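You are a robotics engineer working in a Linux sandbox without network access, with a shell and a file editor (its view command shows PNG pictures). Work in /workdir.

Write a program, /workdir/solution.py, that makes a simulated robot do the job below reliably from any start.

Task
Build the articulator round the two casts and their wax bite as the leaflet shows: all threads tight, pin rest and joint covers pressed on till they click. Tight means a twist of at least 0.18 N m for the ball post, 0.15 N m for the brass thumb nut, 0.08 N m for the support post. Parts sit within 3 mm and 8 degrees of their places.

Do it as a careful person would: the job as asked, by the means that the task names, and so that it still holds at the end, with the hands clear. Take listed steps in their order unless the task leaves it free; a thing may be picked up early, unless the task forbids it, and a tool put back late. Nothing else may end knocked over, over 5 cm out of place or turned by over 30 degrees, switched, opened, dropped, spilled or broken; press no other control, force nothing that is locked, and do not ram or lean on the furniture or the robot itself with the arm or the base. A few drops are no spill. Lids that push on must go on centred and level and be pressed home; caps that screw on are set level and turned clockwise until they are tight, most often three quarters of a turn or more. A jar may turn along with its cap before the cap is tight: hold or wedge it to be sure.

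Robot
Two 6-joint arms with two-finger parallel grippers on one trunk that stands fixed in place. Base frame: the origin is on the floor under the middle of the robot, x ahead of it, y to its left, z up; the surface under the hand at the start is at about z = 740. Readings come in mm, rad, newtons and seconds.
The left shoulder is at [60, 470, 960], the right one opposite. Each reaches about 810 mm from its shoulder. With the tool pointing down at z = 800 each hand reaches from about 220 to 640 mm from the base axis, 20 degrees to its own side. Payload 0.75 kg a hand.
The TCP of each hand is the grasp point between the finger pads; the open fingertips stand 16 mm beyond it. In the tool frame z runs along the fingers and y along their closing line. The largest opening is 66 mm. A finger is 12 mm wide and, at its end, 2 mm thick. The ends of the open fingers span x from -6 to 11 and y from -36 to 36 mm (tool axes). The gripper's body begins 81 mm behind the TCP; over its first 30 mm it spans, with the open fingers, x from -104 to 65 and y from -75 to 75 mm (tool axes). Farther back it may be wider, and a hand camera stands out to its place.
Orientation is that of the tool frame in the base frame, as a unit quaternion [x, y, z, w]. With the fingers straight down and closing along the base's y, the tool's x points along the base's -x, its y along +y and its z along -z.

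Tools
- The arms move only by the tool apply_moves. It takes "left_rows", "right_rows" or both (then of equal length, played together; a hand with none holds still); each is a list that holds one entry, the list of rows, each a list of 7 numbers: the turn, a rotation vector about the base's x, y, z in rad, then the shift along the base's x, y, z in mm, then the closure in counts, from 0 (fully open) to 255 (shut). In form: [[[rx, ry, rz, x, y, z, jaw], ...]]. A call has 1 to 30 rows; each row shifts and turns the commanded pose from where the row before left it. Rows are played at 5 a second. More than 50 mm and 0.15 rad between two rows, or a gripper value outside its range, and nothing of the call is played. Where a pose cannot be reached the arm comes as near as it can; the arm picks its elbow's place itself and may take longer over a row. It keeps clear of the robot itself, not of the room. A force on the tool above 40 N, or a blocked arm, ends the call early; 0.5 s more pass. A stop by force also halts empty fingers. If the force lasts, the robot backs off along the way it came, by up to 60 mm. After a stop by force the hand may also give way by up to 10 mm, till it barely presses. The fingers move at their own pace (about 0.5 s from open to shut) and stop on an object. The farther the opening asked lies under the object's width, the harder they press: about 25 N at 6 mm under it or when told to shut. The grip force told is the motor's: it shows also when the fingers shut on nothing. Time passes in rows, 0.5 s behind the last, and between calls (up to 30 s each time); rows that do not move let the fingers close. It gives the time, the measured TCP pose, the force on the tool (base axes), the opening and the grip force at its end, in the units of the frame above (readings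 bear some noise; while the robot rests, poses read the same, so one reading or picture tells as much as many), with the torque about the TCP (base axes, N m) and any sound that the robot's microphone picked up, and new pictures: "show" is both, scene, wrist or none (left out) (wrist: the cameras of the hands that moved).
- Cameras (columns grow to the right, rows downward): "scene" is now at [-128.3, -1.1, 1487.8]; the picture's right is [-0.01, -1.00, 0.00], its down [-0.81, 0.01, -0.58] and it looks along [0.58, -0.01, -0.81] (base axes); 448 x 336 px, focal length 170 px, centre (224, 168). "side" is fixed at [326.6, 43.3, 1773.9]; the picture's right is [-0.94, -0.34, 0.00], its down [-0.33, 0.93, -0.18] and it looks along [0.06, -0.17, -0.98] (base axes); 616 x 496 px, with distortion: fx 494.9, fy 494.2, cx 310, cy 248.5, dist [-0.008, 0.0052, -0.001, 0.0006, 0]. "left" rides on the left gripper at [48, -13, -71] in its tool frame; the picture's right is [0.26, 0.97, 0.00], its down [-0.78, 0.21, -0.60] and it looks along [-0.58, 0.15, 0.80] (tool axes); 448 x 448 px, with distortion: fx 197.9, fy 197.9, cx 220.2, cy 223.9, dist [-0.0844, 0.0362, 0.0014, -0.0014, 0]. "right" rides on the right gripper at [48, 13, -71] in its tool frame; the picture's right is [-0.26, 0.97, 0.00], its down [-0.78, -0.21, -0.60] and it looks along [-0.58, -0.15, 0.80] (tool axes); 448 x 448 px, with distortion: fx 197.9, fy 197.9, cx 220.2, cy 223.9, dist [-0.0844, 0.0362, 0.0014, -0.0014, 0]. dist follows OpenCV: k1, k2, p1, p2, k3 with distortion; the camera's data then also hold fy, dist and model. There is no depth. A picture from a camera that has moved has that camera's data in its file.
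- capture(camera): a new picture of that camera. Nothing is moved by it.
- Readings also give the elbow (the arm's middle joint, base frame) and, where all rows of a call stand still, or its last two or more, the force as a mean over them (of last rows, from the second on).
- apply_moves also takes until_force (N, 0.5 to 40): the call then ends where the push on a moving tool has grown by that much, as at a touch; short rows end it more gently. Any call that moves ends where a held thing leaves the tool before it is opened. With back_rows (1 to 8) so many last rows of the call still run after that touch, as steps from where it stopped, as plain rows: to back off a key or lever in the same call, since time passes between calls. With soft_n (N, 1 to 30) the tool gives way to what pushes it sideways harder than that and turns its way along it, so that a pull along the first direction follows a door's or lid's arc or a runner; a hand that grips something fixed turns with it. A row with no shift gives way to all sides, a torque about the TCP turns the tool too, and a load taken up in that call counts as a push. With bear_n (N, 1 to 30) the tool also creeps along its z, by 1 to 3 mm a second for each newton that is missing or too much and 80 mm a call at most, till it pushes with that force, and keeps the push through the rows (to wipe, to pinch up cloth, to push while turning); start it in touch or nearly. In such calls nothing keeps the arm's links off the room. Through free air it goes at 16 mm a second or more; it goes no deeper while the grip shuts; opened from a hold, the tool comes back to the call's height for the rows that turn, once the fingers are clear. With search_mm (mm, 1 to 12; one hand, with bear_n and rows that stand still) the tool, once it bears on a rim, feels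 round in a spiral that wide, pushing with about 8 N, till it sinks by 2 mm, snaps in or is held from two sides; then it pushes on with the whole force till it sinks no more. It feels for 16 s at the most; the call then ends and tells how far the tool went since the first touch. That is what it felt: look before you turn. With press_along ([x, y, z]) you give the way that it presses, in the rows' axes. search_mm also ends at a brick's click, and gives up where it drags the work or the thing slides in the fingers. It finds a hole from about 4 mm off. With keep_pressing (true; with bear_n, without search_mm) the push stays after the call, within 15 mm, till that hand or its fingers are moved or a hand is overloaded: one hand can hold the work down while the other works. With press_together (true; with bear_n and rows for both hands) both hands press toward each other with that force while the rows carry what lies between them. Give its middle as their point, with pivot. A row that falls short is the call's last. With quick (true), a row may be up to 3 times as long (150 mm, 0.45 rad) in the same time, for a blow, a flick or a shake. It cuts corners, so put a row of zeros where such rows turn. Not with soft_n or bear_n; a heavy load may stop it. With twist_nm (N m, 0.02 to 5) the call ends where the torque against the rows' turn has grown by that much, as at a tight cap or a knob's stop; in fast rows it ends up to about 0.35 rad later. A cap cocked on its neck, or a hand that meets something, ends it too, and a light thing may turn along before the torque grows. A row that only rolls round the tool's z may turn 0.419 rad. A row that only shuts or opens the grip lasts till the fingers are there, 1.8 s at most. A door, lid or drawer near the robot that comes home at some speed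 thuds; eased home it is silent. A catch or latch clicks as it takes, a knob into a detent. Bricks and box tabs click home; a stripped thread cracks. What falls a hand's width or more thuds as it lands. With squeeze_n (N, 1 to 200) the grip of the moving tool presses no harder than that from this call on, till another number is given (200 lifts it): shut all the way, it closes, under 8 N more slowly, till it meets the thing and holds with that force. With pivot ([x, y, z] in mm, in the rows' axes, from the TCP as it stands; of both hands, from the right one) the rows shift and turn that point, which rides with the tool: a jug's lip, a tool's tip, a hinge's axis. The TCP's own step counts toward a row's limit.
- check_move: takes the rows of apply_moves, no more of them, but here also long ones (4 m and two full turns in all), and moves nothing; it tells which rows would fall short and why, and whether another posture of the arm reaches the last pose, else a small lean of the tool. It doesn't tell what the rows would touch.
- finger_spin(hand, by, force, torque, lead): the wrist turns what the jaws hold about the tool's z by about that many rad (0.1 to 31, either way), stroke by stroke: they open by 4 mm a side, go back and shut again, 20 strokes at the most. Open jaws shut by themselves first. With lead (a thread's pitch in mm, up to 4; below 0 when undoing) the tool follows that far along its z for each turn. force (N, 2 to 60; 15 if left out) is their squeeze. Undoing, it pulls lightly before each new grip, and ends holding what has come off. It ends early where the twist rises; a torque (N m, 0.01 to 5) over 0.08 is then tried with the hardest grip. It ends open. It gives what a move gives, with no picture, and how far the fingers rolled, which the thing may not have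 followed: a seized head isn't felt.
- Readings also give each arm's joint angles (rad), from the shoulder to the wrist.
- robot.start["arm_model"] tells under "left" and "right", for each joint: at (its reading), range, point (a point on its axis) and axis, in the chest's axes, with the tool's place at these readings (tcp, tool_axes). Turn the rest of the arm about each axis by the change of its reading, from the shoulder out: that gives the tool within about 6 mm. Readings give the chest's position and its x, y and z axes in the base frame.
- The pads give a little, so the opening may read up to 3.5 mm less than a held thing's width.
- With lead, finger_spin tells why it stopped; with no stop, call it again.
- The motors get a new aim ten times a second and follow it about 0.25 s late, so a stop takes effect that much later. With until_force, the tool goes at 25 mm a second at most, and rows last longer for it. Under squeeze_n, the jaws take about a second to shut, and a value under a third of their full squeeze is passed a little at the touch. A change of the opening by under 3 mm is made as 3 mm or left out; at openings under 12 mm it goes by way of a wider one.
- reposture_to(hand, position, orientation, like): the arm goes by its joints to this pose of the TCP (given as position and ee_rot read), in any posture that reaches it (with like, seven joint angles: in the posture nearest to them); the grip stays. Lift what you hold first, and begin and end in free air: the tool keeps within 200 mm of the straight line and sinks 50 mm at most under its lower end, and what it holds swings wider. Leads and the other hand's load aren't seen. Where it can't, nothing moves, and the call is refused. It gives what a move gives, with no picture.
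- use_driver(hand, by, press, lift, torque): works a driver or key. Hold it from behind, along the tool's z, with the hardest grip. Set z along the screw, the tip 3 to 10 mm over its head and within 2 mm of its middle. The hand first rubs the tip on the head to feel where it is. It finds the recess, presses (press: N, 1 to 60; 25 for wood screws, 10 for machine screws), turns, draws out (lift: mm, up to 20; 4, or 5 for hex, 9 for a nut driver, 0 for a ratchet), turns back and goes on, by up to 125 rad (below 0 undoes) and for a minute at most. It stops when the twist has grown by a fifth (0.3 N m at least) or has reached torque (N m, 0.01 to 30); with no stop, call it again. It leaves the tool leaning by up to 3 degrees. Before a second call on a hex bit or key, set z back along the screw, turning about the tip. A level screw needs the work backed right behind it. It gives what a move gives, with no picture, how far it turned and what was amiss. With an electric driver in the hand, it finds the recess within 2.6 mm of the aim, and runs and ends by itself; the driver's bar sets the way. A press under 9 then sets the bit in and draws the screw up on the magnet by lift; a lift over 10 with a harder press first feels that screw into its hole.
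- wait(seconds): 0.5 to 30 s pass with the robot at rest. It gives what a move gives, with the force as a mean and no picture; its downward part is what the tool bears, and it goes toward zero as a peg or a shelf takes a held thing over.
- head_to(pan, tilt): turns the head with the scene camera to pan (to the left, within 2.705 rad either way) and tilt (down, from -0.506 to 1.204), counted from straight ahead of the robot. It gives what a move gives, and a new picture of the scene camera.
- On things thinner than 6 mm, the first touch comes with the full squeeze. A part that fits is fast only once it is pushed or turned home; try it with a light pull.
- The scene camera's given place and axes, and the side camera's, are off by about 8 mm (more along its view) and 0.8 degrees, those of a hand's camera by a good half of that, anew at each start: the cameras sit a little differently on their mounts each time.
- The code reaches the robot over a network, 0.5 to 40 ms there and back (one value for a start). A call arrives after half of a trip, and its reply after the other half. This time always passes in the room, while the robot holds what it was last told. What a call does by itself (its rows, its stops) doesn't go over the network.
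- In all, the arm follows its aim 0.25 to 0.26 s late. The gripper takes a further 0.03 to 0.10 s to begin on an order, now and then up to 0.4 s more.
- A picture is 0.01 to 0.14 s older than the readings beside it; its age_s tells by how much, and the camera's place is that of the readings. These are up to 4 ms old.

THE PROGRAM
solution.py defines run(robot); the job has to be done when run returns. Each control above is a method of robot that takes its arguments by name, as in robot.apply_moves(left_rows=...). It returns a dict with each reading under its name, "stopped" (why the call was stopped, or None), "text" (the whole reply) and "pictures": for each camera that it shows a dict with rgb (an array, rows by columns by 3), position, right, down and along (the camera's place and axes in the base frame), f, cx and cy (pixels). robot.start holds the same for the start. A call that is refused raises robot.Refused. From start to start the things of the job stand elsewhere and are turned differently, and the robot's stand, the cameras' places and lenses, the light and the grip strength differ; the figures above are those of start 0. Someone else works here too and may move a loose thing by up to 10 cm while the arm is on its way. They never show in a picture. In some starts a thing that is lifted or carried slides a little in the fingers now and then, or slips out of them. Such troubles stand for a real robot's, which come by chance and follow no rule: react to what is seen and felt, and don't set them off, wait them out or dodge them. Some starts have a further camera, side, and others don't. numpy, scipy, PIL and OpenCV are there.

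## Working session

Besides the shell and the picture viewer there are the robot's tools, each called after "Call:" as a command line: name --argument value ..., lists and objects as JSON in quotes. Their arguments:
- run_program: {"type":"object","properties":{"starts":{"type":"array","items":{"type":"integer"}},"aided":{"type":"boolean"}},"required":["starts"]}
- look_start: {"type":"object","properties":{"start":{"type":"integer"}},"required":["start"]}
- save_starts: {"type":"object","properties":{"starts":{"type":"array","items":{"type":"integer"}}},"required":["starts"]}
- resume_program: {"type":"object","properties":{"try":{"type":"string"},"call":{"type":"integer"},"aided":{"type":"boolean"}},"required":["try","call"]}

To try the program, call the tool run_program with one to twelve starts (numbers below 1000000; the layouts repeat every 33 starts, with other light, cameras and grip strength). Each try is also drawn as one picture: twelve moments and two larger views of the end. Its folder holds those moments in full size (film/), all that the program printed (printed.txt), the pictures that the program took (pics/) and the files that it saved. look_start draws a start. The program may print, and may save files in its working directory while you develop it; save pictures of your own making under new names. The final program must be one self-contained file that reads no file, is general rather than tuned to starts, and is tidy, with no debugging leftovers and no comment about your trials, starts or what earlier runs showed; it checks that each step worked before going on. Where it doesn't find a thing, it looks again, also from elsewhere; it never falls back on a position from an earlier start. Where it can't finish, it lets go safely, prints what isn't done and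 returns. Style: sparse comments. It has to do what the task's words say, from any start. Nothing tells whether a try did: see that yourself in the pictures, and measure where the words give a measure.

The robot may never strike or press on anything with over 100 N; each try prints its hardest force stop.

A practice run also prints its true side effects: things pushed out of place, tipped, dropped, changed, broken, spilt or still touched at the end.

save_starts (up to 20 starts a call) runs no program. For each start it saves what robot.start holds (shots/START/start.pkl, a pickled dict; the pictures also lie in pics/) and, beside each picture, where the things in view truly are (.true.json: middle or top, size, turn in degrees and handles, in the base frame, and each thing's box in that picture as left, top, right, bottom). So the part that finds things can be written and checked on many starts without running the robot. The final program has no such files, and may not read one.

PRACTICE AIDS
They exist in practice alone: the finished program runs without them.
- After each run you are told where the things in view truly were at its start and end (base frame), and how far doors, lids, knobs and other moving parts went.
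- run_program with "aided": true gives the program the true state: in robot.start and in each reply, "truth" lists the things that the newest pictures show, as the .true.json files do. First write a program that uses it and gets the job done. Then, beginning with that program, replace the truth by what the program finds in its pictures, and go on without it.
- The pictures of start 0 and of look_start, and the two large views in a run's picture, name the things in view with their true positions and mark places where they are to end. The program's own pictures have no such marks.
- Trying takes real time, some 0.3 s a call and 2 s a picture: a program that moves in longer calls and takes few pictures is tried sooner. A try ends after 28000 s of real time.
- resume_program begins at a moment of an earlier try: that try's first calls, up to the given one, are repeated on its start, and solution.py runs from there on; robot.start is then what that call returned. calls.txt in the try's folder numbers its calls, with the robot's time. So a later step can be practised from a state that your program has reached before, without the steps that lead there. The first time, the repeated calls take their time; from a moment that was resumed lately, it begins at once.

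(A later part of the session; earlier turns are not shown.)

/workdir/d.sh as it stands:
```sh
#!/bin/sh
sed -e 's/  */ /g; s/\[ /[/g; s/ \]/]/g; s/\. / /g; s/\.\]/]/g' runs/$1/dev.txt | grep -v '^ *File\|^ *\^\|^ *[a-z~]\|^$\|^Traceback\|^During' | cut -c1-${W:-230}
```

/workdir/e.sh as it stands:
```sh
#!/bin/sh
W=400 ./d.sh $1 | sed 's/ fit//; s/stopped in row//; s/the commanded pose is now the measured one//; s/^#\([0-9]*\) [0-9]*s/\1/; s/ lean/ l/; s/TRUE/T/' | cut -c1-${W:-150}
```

```bash
cd /workdir; W=170 ./e.sh 039_start105 | head -60; echo ======; W=170 ./e.sh 039_start119 | tail -40
```

```text
SURVEY 22 missing [] []
CHECKPOINT surveyed call 22
25 hover rest 0.0 W[333.7 -243.7 740] y-87.5 t0.0 r w50.0 l0 F[3 2 4]
29 hover rest 0.93 W[432.4 -225.8 740] y-92.2 t0.0 r w50.0 l0 F[3 2 2]
31 aim rest 0.87 W[432.3 -225.8 740] y-92.2 t0.0 r w50.0 l0 F[2 1 2] [-0.1 0.6 0.4 -0 -0 0]
32 shut rest 0.84 W[432.3 -225.9 740] y-92.6 t0.0 r w32.8 l0 F[3 1 10]
33 lifted rest 0.87 W[434.1 -225.3 785.8] y-93.1 t0.5 r w32.8 l0 F[1 -1 -5] False
36 over rest 0.89 B[-0.4 -64 27.5] y-15.2 t0.4 r w32.8 l0 F[1 1 3] 1.01 12.94 13.5
37 over rest 0.9 B[-1 -63.4 29.1] y-15.1 t0.0 r w32.8 l1 F[7 7 -3] 1.06 14.53 13.5
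38 over rest 0.91 B[-0.2 -63.3 28.4] y-15.2 t0.2 r w32.8 l1 F[6 6 -4] 0.3 13.82 13.5
39 in rest 0.91 B[0.5 -63.1 19.4] y-15.1 t0.1 r w32.8 l1 F[0 1 3] 0.46 4.81 5.0
40 in rest 0.91 B[0.2 -62.8 16.7] y-15.2 t0.1 r w32.8 l1 F[1 0 3] 0.27 2.1 1.5
41 push r w32.8 l1 F[2 3 12] 8 [422.2 -130.2 774.9]
 #42 apply_moves {} STOP None ['heard: snap']
42 push r w32.8 l1 F[7 8 20] 13 [421.8 -129.8 773.8]
45 sits rest 0.96 B[0 -62.8 15.3] y-14.4 t1.4 r w44.8 l2 F[-2 -1 -4] 0.24 0.66 False
45 SEATED rest 0.96 B[0 -62.8 15.3] y-14.4 t1.4 r w44.8 l2 F[-2 -1 -4] 0.24 0.66
CHECKPOINT step 1 call 45
45 base goal [373.2 -119.4] -125.46 ['ball', 'ball']
47 hover ball 0.76 W[313.6 -93.3 740] y-84.3 t0.0 r w41.8 l0 F[1 2 3]
49 aim ball 0.68 W[313.6 -93.3 740] y-84.8 t0.1 r w41.8 l0 F[1 2 3] [-0.1 -0.8 -0 0 0 -0]
50 aim ball 0.69 W[313.6 -93.3 740] y-84.8 t0.1 r w41.8 l0 F[4 6 -3] [-0.1 -0.7 0.4 -0 0 0]
51 shut ball 0.68 W[313.7 -93.7 740] y-84.4 t0.2 r w24.8 l0 F[5 7 -0]
52 lifted ball 0.86 W[313.4 -94 771.3] y-84.8 t0.6 r w24.8 l0 F[-2 -2 -4] False
56 down ball 0.77 W[330.5 21.4 740.3] y-83.8 t0.4 r w24.8 l1 F[-7 -12 4]
58 left ball 0.87 W[331 22.1 740] y-83.2 t0.0 r w36.8 l1 F[2 2 -3]
60 hover ball 0.78 W[333.8 -169.3 740] y-80.4 t0.1 r w41.8 l1 F[2 2 3]
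62 aim ball 0.83 W[333.9 -169.2 740.1] y-80.2 t0.1 r w41.8 l0 F[1 0 3] [-0.3 0.9 0.3 0 -0 0]
63 aim ball 0.83 W[333.9 -169.2 740.1] y-80.3 t0.1 r w41.8 l0 F[1 0 2] [-0.3 0.8 0.3 0 -0 0]
64 aim ball 0.81 W[333.9 -169.2 740.1] y-80.4 t0.1 r w41.8 l0 F[1 1 2] [-0.3 0.8 0.3 0 -0 -0]
65 shut ball 0.84 W[334 -169.2 740.1] y-80.6 t0.0 r w24.4 l0 F[2 1 7]
66 lifted ball 0.87 W[333 -168.3 770.3] y-80.5 t0.2 r w24.4 l0 F[-0 -1 -6] False
70 down ball 0.68 W[530 -519.9 738.9] y-140.2 t0.2 r w24.4 l0 F[2 -1 7]
72 left ball 0.69 W[529.8 -520.1 740] y-139.5 t0.0 r w36.4 l1 F[-2 0 -4]
84 hover rest 0.96 B[0.1 -62.9 14.8] y-14.6 t0.3 r w50.0 l0 F[2 2 3]
86 aim rest 0.92 B[0 -62.9 14.8] y-14.9 t0.3 r w50.0 l0 F[0 -0 2] [0.3 0.4 -0.3 0 -0 -0]
87 shut rest 0.89 B[0 -62.9 14.8] y-15.9 t0.3 r w32.8 l0 F[2 2 6]
89 tow base 0.26 W[372.7 -123.7 738.9] y-126.7 t2.0 r w32.5 l1 F[-7 -10 6]
96 hover pillar 0.49 W[480.3 186.1 746.1] y-87.8 t0.1 l w36.0 l46 F[0 -1 3]
98 aim pillar 0.41 W[480.5 186.1 746.1] y-88.6 t0.1 l w36.0 l46 F[-0 0 1] [0.4 -0.1 1.5 0 -0 -0]
99 shut pillar 0.5 W[480.6 185.7 746.1] y-87.9 t0.1 l w19.0 l46 F[-0 0 2]
100 lifted pillar 0.66 W[483.4 183.9 789.7] y-88.4 t2.3 l w19.0 l46 F[0 -0 -6] False
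104 over pillar 0.75 B[-52.2 69.5 110.5] y-50.0 t0.7 l w19.0 l43 F[-3 2 2] 5.46 95.93 98.5
105 over pillar 0.76 B[-55.6 64.9 110.5] y-44.8 t0.3 l w19.0 l43 F[9 -14 -2] 0.38 95.89 98.5
106 in pillar 0.76 B[-54.8 66 109.7] y-44.8 t0.3 l w19.0 l44 F[7 -12 -1] 1.17 95.06 90.0
107 in pillar 0.76 B[-54.2 66.9 109.5] y-45.0 t0.9 l w18.8 l45 F[-0 2 4] 2.18 94.93 86.5
108 in pillar 0.76 B[-55.1 63.4 114.3] y-45.2 t0.3 l w18.8 l43 F[1 0 -5] 1.57 99.72 102.5
109 over pillar 0.8 B[-54.4 64.8 115.3] y-44.5 t1.1 l w18.8 l44 F[-7 12 -0] 0.77 100.68 98.5
109 TROUBLE pillar 0.8 B[-54.4 64.8 115.3] y-44.5 t1.1 lost sight of the pillar over its seat
115 down pillar 0.62 W[482.7 185.8 747.4] y-88.2 t0.1 l w18.8 l45 F[-3 4 7]
117 left pillar 0.78 W[484.1 186.9 744.8] y-89.2 t0.9 l w30.8 l44 F[3 -3 -4]
119 hover pillar 0.77 W[484.4 187.2 744] y-89.6 t0.4 l w35.8 l47 F[-3 5 1]
121 aim pillar 0.65 W[484.8 187.5 743.8] y-90.1 t0.4 l w35.8 l46 F[1 -1 2] [-0.1 1.2 -1 0 0 0]
122 aim pillar 0.68 W[484.9 187.6 743.8] y-90.5 t0.5 l w35.8 l47 F[0 -1 2] [-0.6 -0.1 -0.4 0 0 -0]
123 shut pillar 0.56 W[485.2 188 743.8] y-90.7 t0.5 l w18.8 l46 F[-2 2 4]
124 lifted pillar 0.62 W[483.8 189.8 787.8] y-90.6 t1.1 l w18.8 l46 F[1 -1 -5] False
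128 over pillar 0.72 B[-55.8 64 110.3] y-60.0 t0.1 l w18.8 l45 F[-3 4 0] 1.1 95.75 98.5
129 over pillar 0.72 B[-56.1 62.8 109.2] y-59.9 t0.5 l w18.8 l44 F[-9 11 -1] 2.29 94.64 98.5
130 over pillar 0.76 B[-55.1 64.4 110.9] y-59.9 t0.3 l w18.8 l44 F[-9 11 0] 0.49 96.33 98.5
131 in pillar 0.76 B[-54.3 66.8 107.1] y-59.9 t0.4 l w18.8 l45 F[2 -4 4] 2.07 92.53 90.0
======
479 sits plaster 0.85 B[-1.6 -0.7 94] y0.6 t0.1 r w66.0 l1 F[-0 -0 -5] 0.2 0.98 False
479 SEATED plaster 0.85 B[-1.6 -0.7 94] y0.6 t0.1 r w66.0 l1 F[-0 -0 -5] 0.2 0.98
CHECKPOINT step 12 call 479
482 hover red 0.91 W[628.8 -449.3 740] y-71.1 t0.1 r w66.0 l18 F[1 -1 2]
484 hover red 0.87 W[628.7 -449.4 740] y-74.1 t0.1 r w66.0 l18 F[-5 -1 3]
486 aim red 0.82 W[628.8 -449.4 740] y-74.3 t0.1 r w66.0 l18 F[-10 -0 3] [0.1 -0.5 -0.5 0 -0 0]
487 shut red 0.79 W[629.3 -448.9 739.9] y-74.2 t0.0 r w54.9 l18 F[-5 -1 3]
488 lifted red 0.92 W[628.6 -448.9 782.4] y-75.4 t0.2 r w54.9 l18 F[-2 -1 -6] False
492 over red 0.86 B[-0.9 0.2 119.1] y-179.2 t0.3 r w54.9 l18 F[-0 -1 1] 1.02 8.85 10.0
493 over red 0.87 B[-1 -0.5 119.8] y-179.2 t0.5 r w54.9 l17 F[-6 -7 -0] 0.49 9.48 10.0
494 in red 0.87 B[-1.6 -0.8 111.8] y-179.0 t0.5 r w54.9 l17 F[2 0 3] 0.23 1.52 1.5
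495 in red 0.87 B[-1.7 -1.4 110.6] y-179.1 t0.2 r w54.9 l18 F[3 2 5] 0.81 0.32 -2.0
497 sits red 0.77 B[-1.8 -0.7 110.8] y-178.3 t0.1 r w66.0 l17 F[0 1 -5] 0.65 0.5 False
497 SEATED red 0.77 B[-1.8 -0.7 110.8] y-178.3 t0.1 r w66.0 l17 F[0 1 -5] 0.65 0.5
CHECKPOINT step 13 call 497
500 hover arm 0.82 W[584.6 41.3 740] y-83.3 t0.0 r w36.0 l32 F[-3 -5 2]
502 aim arm 0.75 W[584.5 41.4 740] y-83.3 t0.0 r w36.0 l33 F[-2 -4 3] [0.8 0.2 1.6 0 -0 0]
503 aim arm 0.74 W[584.5 41.4 740] y-83.3 t0.0 r w36.0 l33 F[6 7 -5] [0.3 -0.9 1.3 -0 0 -0]
504 shut arm 0.74 W[584.1 41.8 740.1] y-83.7 t0.0 r w19.5 l33 F[9 10 -1]
504 TROUBLE arm 0.74 W[584.1 41.8 740.1] y-83.7 t0.0 out of reach
508 hover arm 0.87 W[584.3 41.4 740] y-83.7 t0.0 r w35.4 l33 F[-6 -7 2]
510 aim arm 0.68 W[584.1 41.4 740] y-83.7 t0.1 r w35.4 l33 F[-8 -10 4] [0.6 0.4 0.9 0 -0 0]
511 shut arm 0.76 W[584.6 41.9 740] y-83.8 t0.1 r w19.5 l33 F[-3 -2 2]
511 TROUBLE arm 0.76 W[584.6 41.9 740] y-83.8 t0.1 out of reach
515 hover arm 0.89 W[585 41.8 740] y-83.9 t0.0 r w35.4 l33 F[-6 -7 3]
517 aim arm 0.71 W[584.7 41.8 740] y-83.8 t0.1 r w35.4 l33 F[-4 -6 4] [-0.4 0.5 1.7 -0 -0 0]
518 aim arm 0.72 W[584.7 41.7 740] y-83.8 t0.1 r w35.4 l34 F[7 7 -3] [-1.8 -1.3 -4.4 -0 0 -0]
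519 aim arm 0.7 W[584.6 41.8 740] y-83.8 t0.1 r w35.4 l33 F[2 2 3] [-0.2 -0.6 -0.7 -0 0 0]
520 shut arm 0.76 W[584.1 41.8 740] y-84.0 t0.1 r w19.5 l33 F[-6 -6 5]
520 TROUBLE arm 0.76 W[584.1 41.8 740] y-84.0 t0.1 out of reach
524 hover arm 0.88 W[584.6 41.8 740] y-84.0 t0.0 r w35.4 l33 F[-9 -12 2]
526 aim arm 0.7 W[584.3 41.7 740] y-84.0 t0.0 r w35.4 l33 F[1 1 2] [-0.5 -0.9 -1.7 0 0 -0]
527 aim arm 0.68 W[584.2 41.7 740] y-84.0 t0.1 r w35.4 l33 F[3 4 3] [0.1 -0.4 0.5 0 0 -0]
528 shut arm 0.75 W[584 42.3 740] y-84.2 t0.1 r w19.5 l33 F[3 4 3]
528 TROUBLE arm 0.75 W[584 42.3 740] y-84.2 t0.1 out of reach
532 hover arm 0.89 W[584.3 42.1 740] y-84.3 t0.0 r w35.4 l33 F[-3 -4 2]
534 aim arm 0.69 W[584 42.1 740] y-84.3 t0.1 r w35.4 l33 F[-7 -10 3] [-0.4 0.1 -0.1 0 0 0]
535 shut arm 0.72 W[583.9 42.1 740] y-84.0 t0.1 r w19.5 l33 F[-10 -13 2]
535 TROUBLE arm 0.72 W[583.9 42.1 740] y-84.0 t0.1 out of reach
<run_path>.Trouble: out of reach
```

```bash
cd /workdir; cat src/f_belief.py
```

```text
# ---------------------------------------------------------------- what is where

TABLE = 740.0
BENCH, LEAFLET_X = np.array([[250, -720], [770, 480]]), 655
BENCH_GRID = np.mgrid[BENCH[0, 0]:BENCH[1, 0]:10, BENCH[0, 1]:BENCH[1, 1]:10].transpose(1, 2, 0)


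def cells(points):
    """Where points lie in the bench grid, as an index."""
    return tuple(np.rint((points[..., :2] - BENCH[0]) / 10).astype(int).clip(0, np.array(BENCH_GRID.shape[:2]) - 1).T)


def spread(lateral=0.0, height=0.0, tilt=0.0, spin=0.0):
    """Standard deviations of a pose, from mm and degrees."""
    return np.array([lateral, lateral, height, tilt * DEG, tilt * DEG, spin * DEG])


class Bench:
    pose = np.eye(4)

    @staticmethod
    def twist(size):
        return np.zeros((6, size))


class Body:
    """A part, placed in the frame of what carries it: the bench, a hand or the base."""

    def __init__(self, kind, local):
        self.kind, self.shape, self.local, self.home = kind, SHAPES[kind], local, local
        self.parent, self.slot, self.fit, self.weight = Bench, None, None, 0
        self.lost = self.fallen = False
        self.least_fit = 0.3 if kind in ('pillar', 'support', 'pin') else 0.45  # Steel mirrors the bench.

    @property
    def pose(self):
        return self.parent.pose @ self.local

    def correct(self, step):
        self.local = moved(self.local, step)

    def twist(self, size):
        G = self.parent.twist(size)
        G[:, self.slot] += lever(self.pose[:3, 3]) @ both_axes(self.parent.pose[:3, :3])
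        return G


class Belief:
    """One Kalman filter over the arms' errors and the poses of all parts."""

    def __init__(self, arms):
        self.arms, self.bodies, self.P, self.holders = arms, [], np.zeros((0, 0)), []
        self.bench = np.zeros(BENCH_GRID.shape[:2], bool)
        for arm in arms:
            self.grow(arm, arm.prior())

    def grow(self, member, covariance):
        n = len(self.P)
        self.P = np.pad(self.P, (0, len(covariance)))
        member.slot = np.arange(n, len(self.P))
        self.P[n:, n:] = covariance

    def add(self, body, sigma):
        self.grow(body, np.diag(sigma ** 2))
        self.bodies.append(body)

    def remove(self, body):
        self.bodies.remove(body)
        self.P = np.delete(np.delete(self.P, body.slot, 0), body.slot, 1)
        for other in self.bodies:
            other.slot = other.slot - 6 * (other.slot[0] > body.slot[0])

    def replace(self, body, newer):
        """The body takes over the pose and the certainty of a newer sighting of it."""
        body.slot, newer.slot = newer.slot, body.slot
        body.parent, body.local, body.fit, body.lost = newer.parent, newer.local, newer.fit, False
        self.remove(newer)

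    def state(self):
        return [arm.error.copy() for arm in self.arms], [body.local for body in self.bodies], self.P.copy()

    def restore(self, state):
        for arm, error in zip(self.arms, state[0]):
            arm.error = error.copy()
        for body, local in zip(self.bodies, state[1]):
            body.local = local
        self.P = state[2].copy()

    def correct(self, step):
        for member in self.arms + self.bodies:
            member.correct(step[member.slot])

    def loosen(self, body, sigma):
        self.P[body.slot, body.slot] += sigma ** 2

    def loosen_together(self, shares):
        """Allows for motions that several bodies make as one: for each body, a column for each motion."""
        G = np.zeros((len(self.P), 6))
        for body, share in shares.items():
            G[body.slot, :share.shape[1]] = share
        self.P += G @ G.T

    def swing(self, body, degrees, axis=Y):
        """Allows for a held part's swinging about the finger pads."""
        self.loosen_together({body: np.r_[np.cross(axis, body.local[:3, 3] - PAD), axis][:, None] * degrees * DEG})

    def reset(self, body, parent, local, sigma):
        body.parent, body.local = parent, local
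        self.P[body.slot], self.P[:, body.slot] = 0, 0
        self.loosen(body, sigma)

    def relative(self, body, other, axes=None):
        """How the body moves against the other with each entry, about its origin, in the other's axes."""
        G = body.twist(len(self.P)) - other.twist(len(self.P))
        return both_axes((other.pose if axes is None else axes)[:3, :3].T) @ lever(-body.pose[:3, 3]) @ G

    def hand_over(self, body, parent, sigma):
        F = np.eye(len(self.P))
        F[body.slot] = self.relative(body, parent)
        body.local, body.parent = inv(parent.pose) @ body.pose, parent
        self.P = F @ self.P @ F.T
        self.loosen(body, sigma)

    def fade(self, arm, before):
        """Lets an arm's local error go stale by the way it has come since joint angles `before`."""
        keep = np.exp(-np.linalg.norm((arm.q - before) * [1, 1, 1, 1, 1, 0.5]) / 0.6 - 0.01)
        local = arm.slot[arm.LOCAL]
        arm.error[arm.LOCAL] *= keep
        self.P[local] *= keep
        self.P[:, local] *= keep
        self.P[local, local] += (1 - keep ** 2) * LOCAL_SPREAD ** 2

    def update(self, H, miss, sigma):
        gain = self.P @ H.T @ np.linalg.inv(H @ self.P @ H.T + np.diag(np.square(sigma)))
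        self.correct(gain @ miss)
        self.P -= gain @ H @ self.P
        self.P = (self.P + self.P.T) / 2

    def expect(self, body, other, local, sigma):
        """Takes it as known that the body has about this pose in the other's frame."""
        self.update(self.relative(body, other), between(inv(other.pose) @ body.pose, local), sigma)


class View:
    """One wrist picture, to which the belief is fitted."""
    FLOOR = np.diag(spread(0.08, 0.15, 0.15, 0.1) ** 2)

    def __init__(self, belief, arm, picture):
        self.belief, self.arm, self.picture = belief, arm, picture

    @property
    def camera(self):
        return self.arm.pose @ self.arm.mount

    def scene(self, also=()):
        """Shapes and their poses in the camera's frame: the bodies, in which lost ones are void, then the hands."""
        eye = inv(self.camera)
        lost = [body for body in self.belief.bodies if body.lost]
        scene = [(VOID if (body in lost or body.parent in lost) and body not in also else body.shape, eye @ body.pose)
                 for body in self.belief.bodies]
        for arm in self.belief.arms:
            T = eye @ arm.pose
            scene += [(FINGERS[sign], T @ shift(y=sign * arm.width / 2)) for sign in FINGERS]
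            scene += [(PALM, T)] * (arm is not self.arm)
        return scene

    def edges(self, bodies):
        return Edges(self.picture, self.scene(bodies), [self.belief.bodies.index(body) for body in bodies])

    def in_sight(self, body):
        corners = carry(inv(self.camera) @ body.pose, body.shape.corners[::7])
        return (self.picture.inside(self.picture.project(corners)) & (corners[:, 2] < 480)).mean() > 0.25

    def align(self, body):
        """Pulls the belief to the best whole-pixel match of one body, where it is too vague for the edge fit."""
        camera = self.camera
        origin = carry(inv(camera), body.pose[:3, 3])
        middle = carry(inv(camera) @ body.pose, (body.shape.low + body.shape.high) / 2)
        slope = (self.picture.project(middle + 0.01 * np.eye(3)) - self.picture.project(middle)).T / 0.01
        H = slope @ lever(origin - middle)[:3] @ self.belief.relative(body, self.arm, camera)
        S = H @ self.belief.P @ H.T + np.eye(2)
        if np.trace(S) < 7:
            return
        edges = self.edges([body])
        if len(edges.owner) < 12:
            return
        reach = int(min(3.5 * np.sqrt(np.trace(S)), 45))
        stride = 1 + (reach > 16)
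        shifts = np.mgrid[-reach:reach + 1:stride, -reach:reach + 1:stride].reshape(2, -1).T
        away = ((shifts @ np.linalg.inv(S)) * shifts).sum(1)
        shifts, away = shifts[away < 16], away[away < 16]
        score = edges.search(shifts) - 0.01 * away
        if score.max() > 0.4:
            self.belief.update(H, shifts[score.argmax()], np.full(2, 1 + body.shape.high[0] / middle[2] * 5))

    def settle(self, bodies, rounds):
        """Iterated update from the bodies' edges. Sets each body's `fit`: the share of its outline found."""
        belief, total = self.belief, np.zeros(len(self.belief.P))
        P, n = belief.P, 6 * len(bodies)
        for round_left in reversed(range(rounds)):
            camera = self.camera
            H = np.vstack([belief.relative(body, self.arm, camera) for body in bodies])
            S = H @ belief.P @ H.T
            if round_left == rounds - 1:
                vague = S
            edges = self.edges(bodies)
            member = np.array([belief.bodies.index(body) for body in bodies])[:, None] == edges.owner
            which = member.argmax(0)
            origins = carry(inv(camera), [body.pose[:3, 3] for body in bodies])

            def slopes(plane):
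                g = plane / edges.point[:, 2:]
                return np.c_[g, np.cross(edges.point - origins[which], g)]

            J = slopes(np.c_[edges.normal, -(edges.normal * edges.point[:, :2]).sum(1) / edges.point[:, 2]]
                       * self.picture.focal[0])
            blocks = np.array([vague[k:k + 6, k:k + 6] for k in range(0, n, 6)])
            sigma = np.sqrt(np.maximum(np.einsum('ni,nij,nj->n', J, blocks[which], J), 0))
            reach = np.clip(2.5 * sigma + 1.2, 1.6, 7)
            edges.measure(reach)
            J, miss = slopes(edges.plane), -(edges.plane * edges.point).sum(1) / edges.point[:, 2]
            trust = edges.found * edges.strength * np.where(edges.known, 1, 0.3) / 0.3 ** 2
            trust = trust / (1 + (member @ edges.found) / 80)[which]
            rest, done = miss, H @ total
            for scale in (reach / 2, reach / 4 + 0.2, reach / 8 + 0.35, 0.5):
                A, b = np.zeros((n, n)), np.zeros(n)
                weight = trust / (1 + (rest / scale) ** 2) ** 1.5
                for k, own in enumerate(member):
                    at = slice(6 * k, 6 * k + 6)
                    A[at, at], b[at] = self.information(J[own], miss[own], weight[own])
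                inverse = np.linalg.inv(np.eye(n) + A @ S)
                pull = inverse @ (b + A @ done)
                rest = miss - (J * (S @ pull - done).reshape(-1, 6)[which]).sum(1)
            step = P @ H.T @ pull
            belief.correct(step - total)
            total, vague = step, (S - S @ inverse @ A @ S) * 4 + vague * 0.15
        P = P - P @ H.T @ inverse @ A @ H @ P
        belief.P = (P + P.T) / 2
        good = edges.found & (np.abs(rest) < 1) & (edges.strength > 0.45)
        counts = np.where(edges.known, 1, 0.3)
        for body, own in zip(bodies, member):
            body.weight = counts[own].sum()
            body.fit = (good * counts)[own].sum() / body.weight if body.weight > 8 else None

    def information(self, J, miss, weight):
        """Normal equations of one body's edges, less what blur and model errors could explain."""
        total = weight.sum() + 0.25 ** -2
        swell = weight @ J
        A = J.T @ (J * weight[:, None]) - np.outer(swell, swell) / total
        b = J.T @ (weight * miss) - swell * (weight @ miss) / total
        soften = np.linalg.inv(np.eye(6) + A @ self.FLOOR)
        return soften @ A, soften @ b

    def spin(self, plate, span=1.0):
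        """Sets the turn of a round plate from the way the straight edges on its top run."""
        if plate.kind not in BOSSES or plate.lost or plate.fallen:
            return
        length, reach, height, channel = BOSSES[plate.kind]
        turns = np.arange(-0.5, 0.5, 1 / 120) * PERIODS[plate.kind] * span
        T = inv(self.camera) @ plate.pose
        patch = np.mgrid[-length:length + 0.1:1, -reach:reach + 0.1:0.5, height:height + 1][..., 0].transpose(1, 2, 0)
        scores = 0
        for side in np.arange(0, np.pi, PERIODS[plate.kind]):
            pixels = self.picture.project(np.array([carry(T @ turn(Z, angle + side), patch) for angle in turns]))
            profiles = self.picture.sample(pixels, self.picture.soft[..., channel]).mean(1)
            scores = scores + (np.diff(profiles, 1 + (channel == 0)) ** 2).sum(1)
        top = np.maximum(scores - 0.85 * scores.max(), 0) * (np.abs(turns - turns[scores.argmax()]) < 0.15)
        H = self.belief.relative(plate, plate.parent, plate.pose)[5:]
        self.belief.P += np.outer(H[0], H[0]) * (span / 2) ** 2 * (span == 1)
        self.belief.update(H, [top @ turns / top.sum()], [(T[2, 3] / 100) ** 2 * DEG])

    def group(self, body):
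        """The body and what is mounted on it, as far as they are in sight."""
        return [other for other in self.belief.bodies if body in (other, other.parent) and self.in_sight(other)]

    @staticmethod
    def joint_fit(bodies):
        seen = [body for body in bodies if body.fit is not None]
        return np.average([body.fit for body in seen], weights=[body.weight for body in seen]) if seen else None

    def match(self, bodies, rounds):
        for body in sorted(bodies, key=lambda body: PLAINNESS.index(body.kind)):
            self.align(body)
        self.settle(bodies, rounds)

    def track(self, rounds=3):
        """Fits the belief to the picture, leaving out bodies that aren't where they are believed to be."""
        for body in self.belief.bodies:
            body.fit = None
        bodies, start = list(filter(self.in_sight, self.belief.bodies)), self.belief.state()
        while bodies:
            self.match(bodies, rounds)
            for body in bodies:
                fit = self.joint_fit(self.group(body))
                if fit is not None and not isinstance(body.parent, Body):
                    body.lost = fit < (0.2 if body.fallen and not body.lost else body.least_fit)
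            strays = [body for body in bodies if body.fit is not None and body.fit < body.least_fit]
            if not strays:
                break
            self.belief.restore(start)
            bodies = [body for body in bodies if body not in strays]

    def recover(self, body):
        """Looks for a lost body in the near surroundings, in case it was only nudged or has slid in the grip."""
        start, group = self.belief.state(), self.group(body)
        for size in (1.5, 4, 8) if group else ():
            body.lost = False
            self.belief.loosen(body, size * (spread(1, 0, 0, 1.2) if body.parent is Bench else spread(0.8, 1, 2, 1)))
            self.belief.swing(body, 2 * size * isinstance(body.parent, Arm))
            self.match(group, 6)
            body.lost = (self.joint_fit(group) or 0) < min(body.least_fit + 0.22, 0.6)
            if not body.lost:
                return
            self.belief.restore(start)


PLAINNESS = ('green', 'red', 'rest', 'upper', 'lower', 'wax', 'base', 'bar', 'arm', 'plaster', 'nut', 'ball',
             'cover', 'pin', 'pillar', 'support')
VOID = Shape(hole(0.01, 0))
PERIODS = {'green': np.pi, 'red': np.pi / 2, 'bar': np.pi}
BOSSES = {'green': (10, 9, 13, 0), 'red': (4.5, 10, 11, 1)}
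```

```bash
cd /workdir; cat src/g_finder.py
```

```text
# ---------------------------------------------------------------- finding parts

# What gives a part away: its colours, their middle and their area. Then how many turns and which tilts to try,
# and the least marks for a find: outline found, colour overlap, share in view, bench round it, no foreign colour.
Sign = namedtuple('Sign', 'colours middle area turns tilts marks', defaults=[1, [0], (0.65, 0.6, 0.6, 0.45, 0.8)])
BRASS, STEEL = ['brass', 'yellow'], ['white', 'black']
SIGNS = {
    'green': Sign(['green'], (0, 0, 8), 2500), 'red': Sign(['red'], (0, 0, 7), 2400),
    'rest': Sign(['orange'], (0, 0, 9), 1100), 'upper': Sign(['sky'], (0, 2, 18), 2900, 24),
    'lower': Sign(BRASS, (0, 2, 11), 2900, 24), 'wax': Sign(['pink'], (0, -3, 6), 1700, 24),
    'base': Sign(['blue'], (0, 14, 10), 12500, 120), 'bar': Sign(['blue'], (0, 0, 7), 3800, 60),
    'arm': Sign(['blue'], (0, 27, 6), 7500, 120),
    'plaster': Sign(['white'], (0, 2, 12), 2700, 24, marks=(0.52, 0.68, 0.8, 0.6, 0.9)),
    'nut': Sign(BRASS, (0, 0, 7), 800), 'ball': Sign(BRASS, (0, 0, 9), 650), 'cover': Sign(['black'], (0, 0, 8), 700),
    'pin': Sign(['red'], (0, 0, 121), 350, marks=(0.6, 0.55, 0.8, 0, 0.8)),
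    'pillar': Sign(['black'], (0, 0, 70), 55, marks=(0.62, 0.35, 0.9, 0.1, 0.85)),
    'support': Sign(['black'], (0, 0, 38), 110, marks=(0.62, 0.3, 0.9, 0.75, 0.9)),
}
LYING = {kind: SIGNS[kind]._replace(turns=24, tilts=[90]) for kind in ('rest', 'nut', 'cover')}
LYING.update(ball=Sign(BRASS, (0, 0, 10), 600, 24, [90, 112]),
             pin=Sign(['red'], (0, 0, 121), 350, 120, [87], (0.5, 0.5, 0.6, 0, 0.7)),
             pillar=Sign(STEEL, (0, 0, 35), 1200, 48, [90], (0.5, 0.18, 0.65, 0.5, 0.8)),
             support=Sign(STEEL, (0, 0, 18), 450, 24, [90], (0.55, 0.35, 0.8, 0.4, 0.8)))
LYING.update({kind: SIGNS[kind]._replace(area=2000, turns=24, tilts=tilts) for kind, tilts in dict(
    green=[180, 169, 90], red=[138, 90], lower=[180, -112, -90],
    plaster=[180, 167, -167, -90], upper=[180, 167, -167, -69, -90]).items()})
BUILT_BASE = Sign(['orange'], (0, NOSE_Y, 24), 1100, 120)
COUNTS = {kind: 2 if kind in ('plaster', 'ball', 'cover', 'pillar') else 1 for kind in SIGNS}
HOLDER_FLOOR = 6.0
PLAIN = ['table', 'blue', 'sky', 'green', 'red', 'orange', 'pink', 'yellow', 'brass', 'white', 'black']


def resting(shape, yaw, tilt, floor=TABLE):
    """The pose over the origin in which a part, tilted about its x, touches the floor."""
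    R = rot(Z * yaw) @ rot(X * tilt)
    return pose(R, Z * (floor - (shape.corners @ R[2]).min()))


class Finder:
    """Finds parts on the bench in one view and adds them to the belief."""

    def __init__(self, view):
        self.view, self.belief, self.picture = view, view.belief, view.picture
        columns, rows = self.picture.size
        self.rays = self.picture.rays(np.mgrid[:rows, :columns][::-1].transpose(1, 2, 0)).reshape(rows, columns, 3)
        hands = cast(view.scene()[len(self.belief.bodies):], self.rays[::2, ::2].reshape(-1, 3))[3] >= 0
        hands = cv2.resize(hands.reshape(rows // 2, -1).astype(np.uint8), (columns, rows))
        self.hidden = cv2.dilate(hands, np.ones((3, 3))) > 0
        ground = self.ground(self.rays, TABLE)[..., :2]
        bench = ((ground > BENCH[0] + 60) & (ground < BENCH[1] - 110)).all(-1) & ~self.hidden
        colours = self.picture.soft - np.median(self.picture.soft[bench if bench.sum() > 500 else ~self.hidden], 0)
        self.brightness, index = colours[..., 0], np.array([COLOUR_INDEX[name] for name in PLAIN])
        cost = [(((colours - COLOURS[i]) / COLOUR_SPREADS[i]) ** 2).sum(-1) + 2 * np.log(COLOUR_SPREADS[i]).sum()
                for i in index]
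        self.colour = np.where(self.hidden, COLOUR_INDEX['hand'], index[np.argmin(cost, 0)])

    def ground(self, rays, height):
        camera = self.view.camera
        way = rays @ camera[:3, :3].T
        return camera[:3, 3] + way * ((height - camera[2, 3]) / np.minimum(way[..., 2], -1e-3))[..., None]

    def bare_bench(self):
        """Which cells of the bench grid show the bench top."""
        points = carry(inv(self.view.camera), np.pad(BENCH_GRID, ((0, 0), (0, 0), (0, 1)), constant_values=TABLE))
        pixels = self.picture.project(points)
        bare = cv2.erode(np.uint8(self.colour == COLOUR_INDEX['table']), np.ones((3, 3)))
        return (self.picture.sample(pixels, np.float32(bare)) > 0.99) & self.picture.inside(pixels) & (points[..., 2] < 400)

    def size_ratio(self, sign, ray, pixels):
        """How large a patch along this ray is against the sign's area; zero off the bench."""
        place = self.ground(ray, TABLE + (10 if sign.tilts[0] else sign.middle[2]))
        scale = carry(inv(self.view.camera), place)[2] / self.picture.focal[0]
        on_bench = (place[:2] > BENCH[0]).all() and (place[:2] < BENCH[1]).all() and 0.2 < scale < 1.7
        return on_bench * pixels * scale ** 2 / sign.area

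    def blobs(self, sign):
        """Patches of a sign's colours that no known part explains, each with the ray through its middle."""
        mask = np.isin(self.colour, [COLOUR_INDEX[name] for name in sign.colours]).astype(np.uint8)
        if sign.colours == STEEL and mask.any():
            holders = [(shape, inv(self.view.camera) @ T) for shape, T in self.belief.holders]
            mask[mask > 0] = cast(holders, self.rays[mask > 0])[3] < 0
        mask = cv2.morphologyEx(mask, cv2.MORPH_OPEN, np.ones((2, 2)))
        _, labels, stats, centres = cv2.connectedComponentsWithStats(mask)
        known = self.view.scene()
        for number in np.flatnonzero(stats[1:, 4] >= 12) + 1:
            if not 0.35 < self.size_ratio(sign, self.picture.rays(centres[number])[0], stats[number, 4]) < 12:
                continue
            blob = labels == number
            blob[labels == number] = cast(known, self.rays[blob])[3] < 0
            if blob.sum() > 0.15 * stats[number, 4]:
                ray = self.picture.rays(np.argwhere(blob).mean(0)[::-1])[0]
                if (0.35 if blob.sum() > 0.5 * stats[number, 4] else 0.6) < self.size_ratio(sign, ray, blob.sum()) < 3.2:
                    yield blob, ray

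    def floor(self, kind, sign, ray):
        """The height of what the part stands on: the bench, or its holder."""
        place = self.ground(ray, TABLE + HOLDER_FLOOR + sign.middle[2])
        gaps = [np.linalg.norm((T[:3, 3] - place)[:2]) for _, T in self.belief.holders]
        return TABLE + HOLDER_FLOOR * (kind in HOLDERS and not sign.tilts[0] and min(gaps, default=0) < 20)

    def plans(self, kind, sign, blob, ray):
        """Poses worth trying: a flat part's plan is matched to the blob, others are turned on the spot."""
        yaws = np.arange(sign.turns) * (np.pi if kind == 'bar' else 2 * np.pi) / sign.turns - np.pi / 2
        if sign.colours != ['blue']:
            poses = [resting(SHAPES[kind], yaw, tilt * DEG, self.floor(kind, sign, ray))
                     for yaw, tilt in product(yaws, sign.tilts)]
            return [pose(p=self.ground(ray, carry(T, sign.middle)[2]) - carry(T, sign.middle)) @ T for T in poses]
        grid = self.ground(ray, TABLE + sign.middle[2]) + 2 * np.mgrid[:1, -90:91, -90:91][::-1, 0].transpose(1, 2, 0)
        pixels = self.picture.project(carry(inv(self.view.camera), grid))
        evidence = self.picture.sample(pixels, np.where(self.hidden, 0, blob * 2 - 1.0)) * self.picture.inside(pixels, 0)
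        found = []
        for yaw in yaws:
            T, plan = turn(Z, yaw) @ pose(p=np.negative(sign.middle)), np.zeros((121, 121), np.float32)
            for solid in SHAPES[kind].solids:
                cv2.fillConvexPoly(plan, cv2.convexHull(np.int32(carry(T, solid.corners)[:, :2] * 8 + 960)), 1, 8, 4)
            _, score, _, at = cv2.minMaxLoc(cv2.matchTemplate(np.float32(evidence), plan, cv2.TM_CCORR))
            found.append((score, pose(p=grid[at[1] + 60, at[0] + 60]) @ T))
        return [T for _, T in sorted(found, key=lambda entry: -entry[0])[:5]]

    def best_pose(self, kind, sign, blob, ray):
        camera, hands = self.view.camera, self.view.scene()[len(self.belief.bodies):]
        best = 0, None
        for T in self.plans(kind, sign, blob, ray):
            place = carry(T, sign.middle)
            reach = int(np.clip(40 * SHAPES[kind].high[0] / carry(inv(camera), place)[2], 6 if sign.tilts[0] else 3, 8))
            shifts = np.mgrid[-reach:reach + 1, -reach:reach + 1].reshape(2, -1).T
            edges = Edges(self.picture, [(SHAPES[kind], inv(camera) @ T)] + hands, [0])
            if len(edges.owner) >= 10:
                score = edges.search(shifts)
                if score.max() > best[0]:
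                    pixel = self.picture.project(carry(inv(camera), place)) + shifts[score.argmax()]
                    best = score.max(), pose(p=self.ground(self.picture.rays(pixel)[0], place[2]) - place) @ T
        return best

    def agreement(self, body, sign, blob):
        """Overlap of the blob with the body's colour, share in view, share of bench round it, share of its own colours."""
        scene = self.view.scene()
        corners = self.picture.project(carry(scene[self.belief.bodies.index(body)][1], body.shape.corners))
        low, high = np.clip([corners.min(0) - 8, corners.max(0) + 9], 0, self.picture.size).astype(int)
        box = np.s_[low[1]:high[1], low[0]:high[0]]
        size = self.colour[box].shape
        if not min(size):
            return 0, 0, 0, 0
        _, colour, _, owner = cast(scene, self.rays[box].reshape(-1, 3))
        own = (owner == self.belief.bodies.index(body)).reshape(size)
        names = sign.colours + ['hole'] * (body.kind == 'pillar') + ['steel'] * (sign.colours == STEEL)
        drawn = own & np.isin(colour, [COLOUR_INDEX[name] for name in names]).reshape(size)
        overlap = (drawn & blob[box]).sum() / max(drawn.sum() + (blob.sum() - (own & blob[box]).sum()), 1)
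        inside = self.picture.inside(corners, 0)
        seen = inside.sum() - self.hidden[tuple(corners[inside].astype(int).T[::-1])].sum()
        ring = cv2.dilate(np.uint8(own), np.ones((13, 13))) > cv2.dilate(np.uint8(own), np.ones((5, 5)))
        ring &= (owner < 0).reshape(size)
        dull = [COLOUR_INDEX[name] for name in names + ['table', 'white', 'black', 'hand']]
        foreign = (own & ~np.isin(self.colour[box], dull)).sum() / max(own.sum(), 1)
        bench = (self.colour[box][ring] == COLOUR_INDEX['table']).sum() / max(ring.sum(), 1)
        if DEBUG and own.any(): print('   shine', np.percentile(self.brightness[box][own], (10, 50, 90)), np.median(self.brightness[box][ring]))
        if sign.colours == STEEL and own.any() and ring.any():  # Unlike a shadow, steel has a highlight.
            overlap *= np.percentile(self.brightness[box][own], 90) > np.median(self.brightness[box][ring]) + 0.12
        return overlap, seen / len(corners), bench, 1 - foreign

    def try_out(self, kind, sign, T, blob):
        """Adds a part at this pose to the belief and fits it. Returns it with its marks."""
        body = Body(kind, T)
        self.belief.add(body, spread(2, 1.5, 4, 8) if sign.tilts[0] else spread(2, 0.1, 0.1, 8))
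        self.tie_to_camera(body)
        self.view.settle([body], 5)
        return body, np.r_[body.fit or 0, self.agreement(body, sign, blob)]

    def find(self, kind, fallen):
        """Adds the most convincing new part of this kind to the belief and returns it, or None."""
        passed, before = [], self.belief.state()
        for sign in (SIGNS[kind], LYING[kind]) if fallen else (SIGNS[kind],):
            for blob, ray in self.blobs(sign):
                score, T = self.best_pose(kind, sign, blob, ray)
                if score > 0.3 and (not sign.tilts[0] or self.belief.bench[cells(carry(T, sign.middle))]):
                    body, marks = self.try_out(kind, sign, T, blob)
                    if DEBUG: print('   try', kind, np.round(body.pose[:2, 3]), round(np.arccos(body.pose[2, 2]) / DEG), round(score, 2), marks)
                    self.belief.remove(body)
                    self.belief.restore(before)
                    if (marks > sign.marks).all():
                        passed.append((score + fallen * marks[:2].sum(), sign, T, blob))
        return self.try_out(kind, *max(passed, key=itemgetter(0))[1:])[0] if passed else None

    def wrong_way(self, body, earlier):
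        """Whether a part with like ends lies the other way round: by a cap's dark hollow, or by how it lay earlier."""
        T, radius, height = inv(self.view.camera) @ body.pose, body.shape.high[0], body.shape.height
        facing = -unit(T[:3, 3]) @ T[:3, 2]
        if body.kind not in CAPS or abs(facing) < 0.35:
            return (body.kind in CAPS or abs(body.pose[2, 2]) < 0.5) and body.pose[:3, 2] @ earlier[:3, 2] < 0
        rings = [np.c_[circle(r, n=20), np.full(20, height * (facing > 0))] for r in (3.5, radius - 2)]
        middle, rim = np.median(self.picture.sample(self.picture.project(carry(T, rings)), self.picture.soft[..., 0]), 1)
        return (rim - middle > 0.2) == (facing > 0)

    def find_built(self, base):
        """Looks for a base that has parts on it, by its pin rest."""
        for blob, ray in list(self.blobs(BUILT_BASE)):
            before, (score, T) = self.belief.state(), self.best_pose('base', BUILT_BASE, blob, ray)
            if base.lost and score > 0.15:
                self.belief.reset(base, Bench, T, spread(1, 0.1, 0.1, 1))
                self.tie_to_camera(base)
                self.view.recover(base)
                if base.lost:
                    self.belief.restore(before)

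    def find_missing(self):
        """Looks for every kind of which a part is unknown or lost. A find takes the nearest lost one's place."""
        for body in self.belief.bodies:
            if body.lost and any(other.parent is body for other in self.belief.bodies):
                self.find_built(body)
        for kind, count in COUNTS.items():
            while True:
                own = [body for body in self.belief.bodies if body.kind == kind]
                lost = [body for body in own if body.lost and not isinstance(body.parent, Arm)]
                new = self.find(kind, any(body.fallen for body in lost)) if lost or len(own) < count else None
                if new is None:
                    break
                lost.sort(key=lambda body: np.linalg.norm(between(body.pose, new.pose)[:3]))
                if len(own) == count or (lost and np.linalg.norm(between(lost[0].pose, new.pose)[:3]) < 20):
                    if lost[0].fallen and kind in (*CAPS, 'plaster') and self.wrong_way(new, lost[0].pose):
                        new.local = new.local @ shift(z=17) @ turn(Y, np.pi)
                    self.belief.replace(lost[0], new)

    def tie_to_camera(self, body):
        """A new body's place on the bench is only as sure as the camera that saw it."""
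        ray = body.pose[:3, 3] - self.view.camera[:3, 3]
        slide = np.zeros((6, 6))
        slide[[0, 1, 5], [0, 1, 5]] = 1
        slide[:2, 2] = -ray[:2] / ray[2]
        F = np.eye(len(self.belief.P))
        F[body.slot] -= slide @ self.belief.relative(body, self.view.arm, Bench.pose)
        F[np.ix_(body.slot, body.slot)] = np.eye(6)
        self.belief.P = F @ self.belief.P @ F.T


DEBUG = False
```

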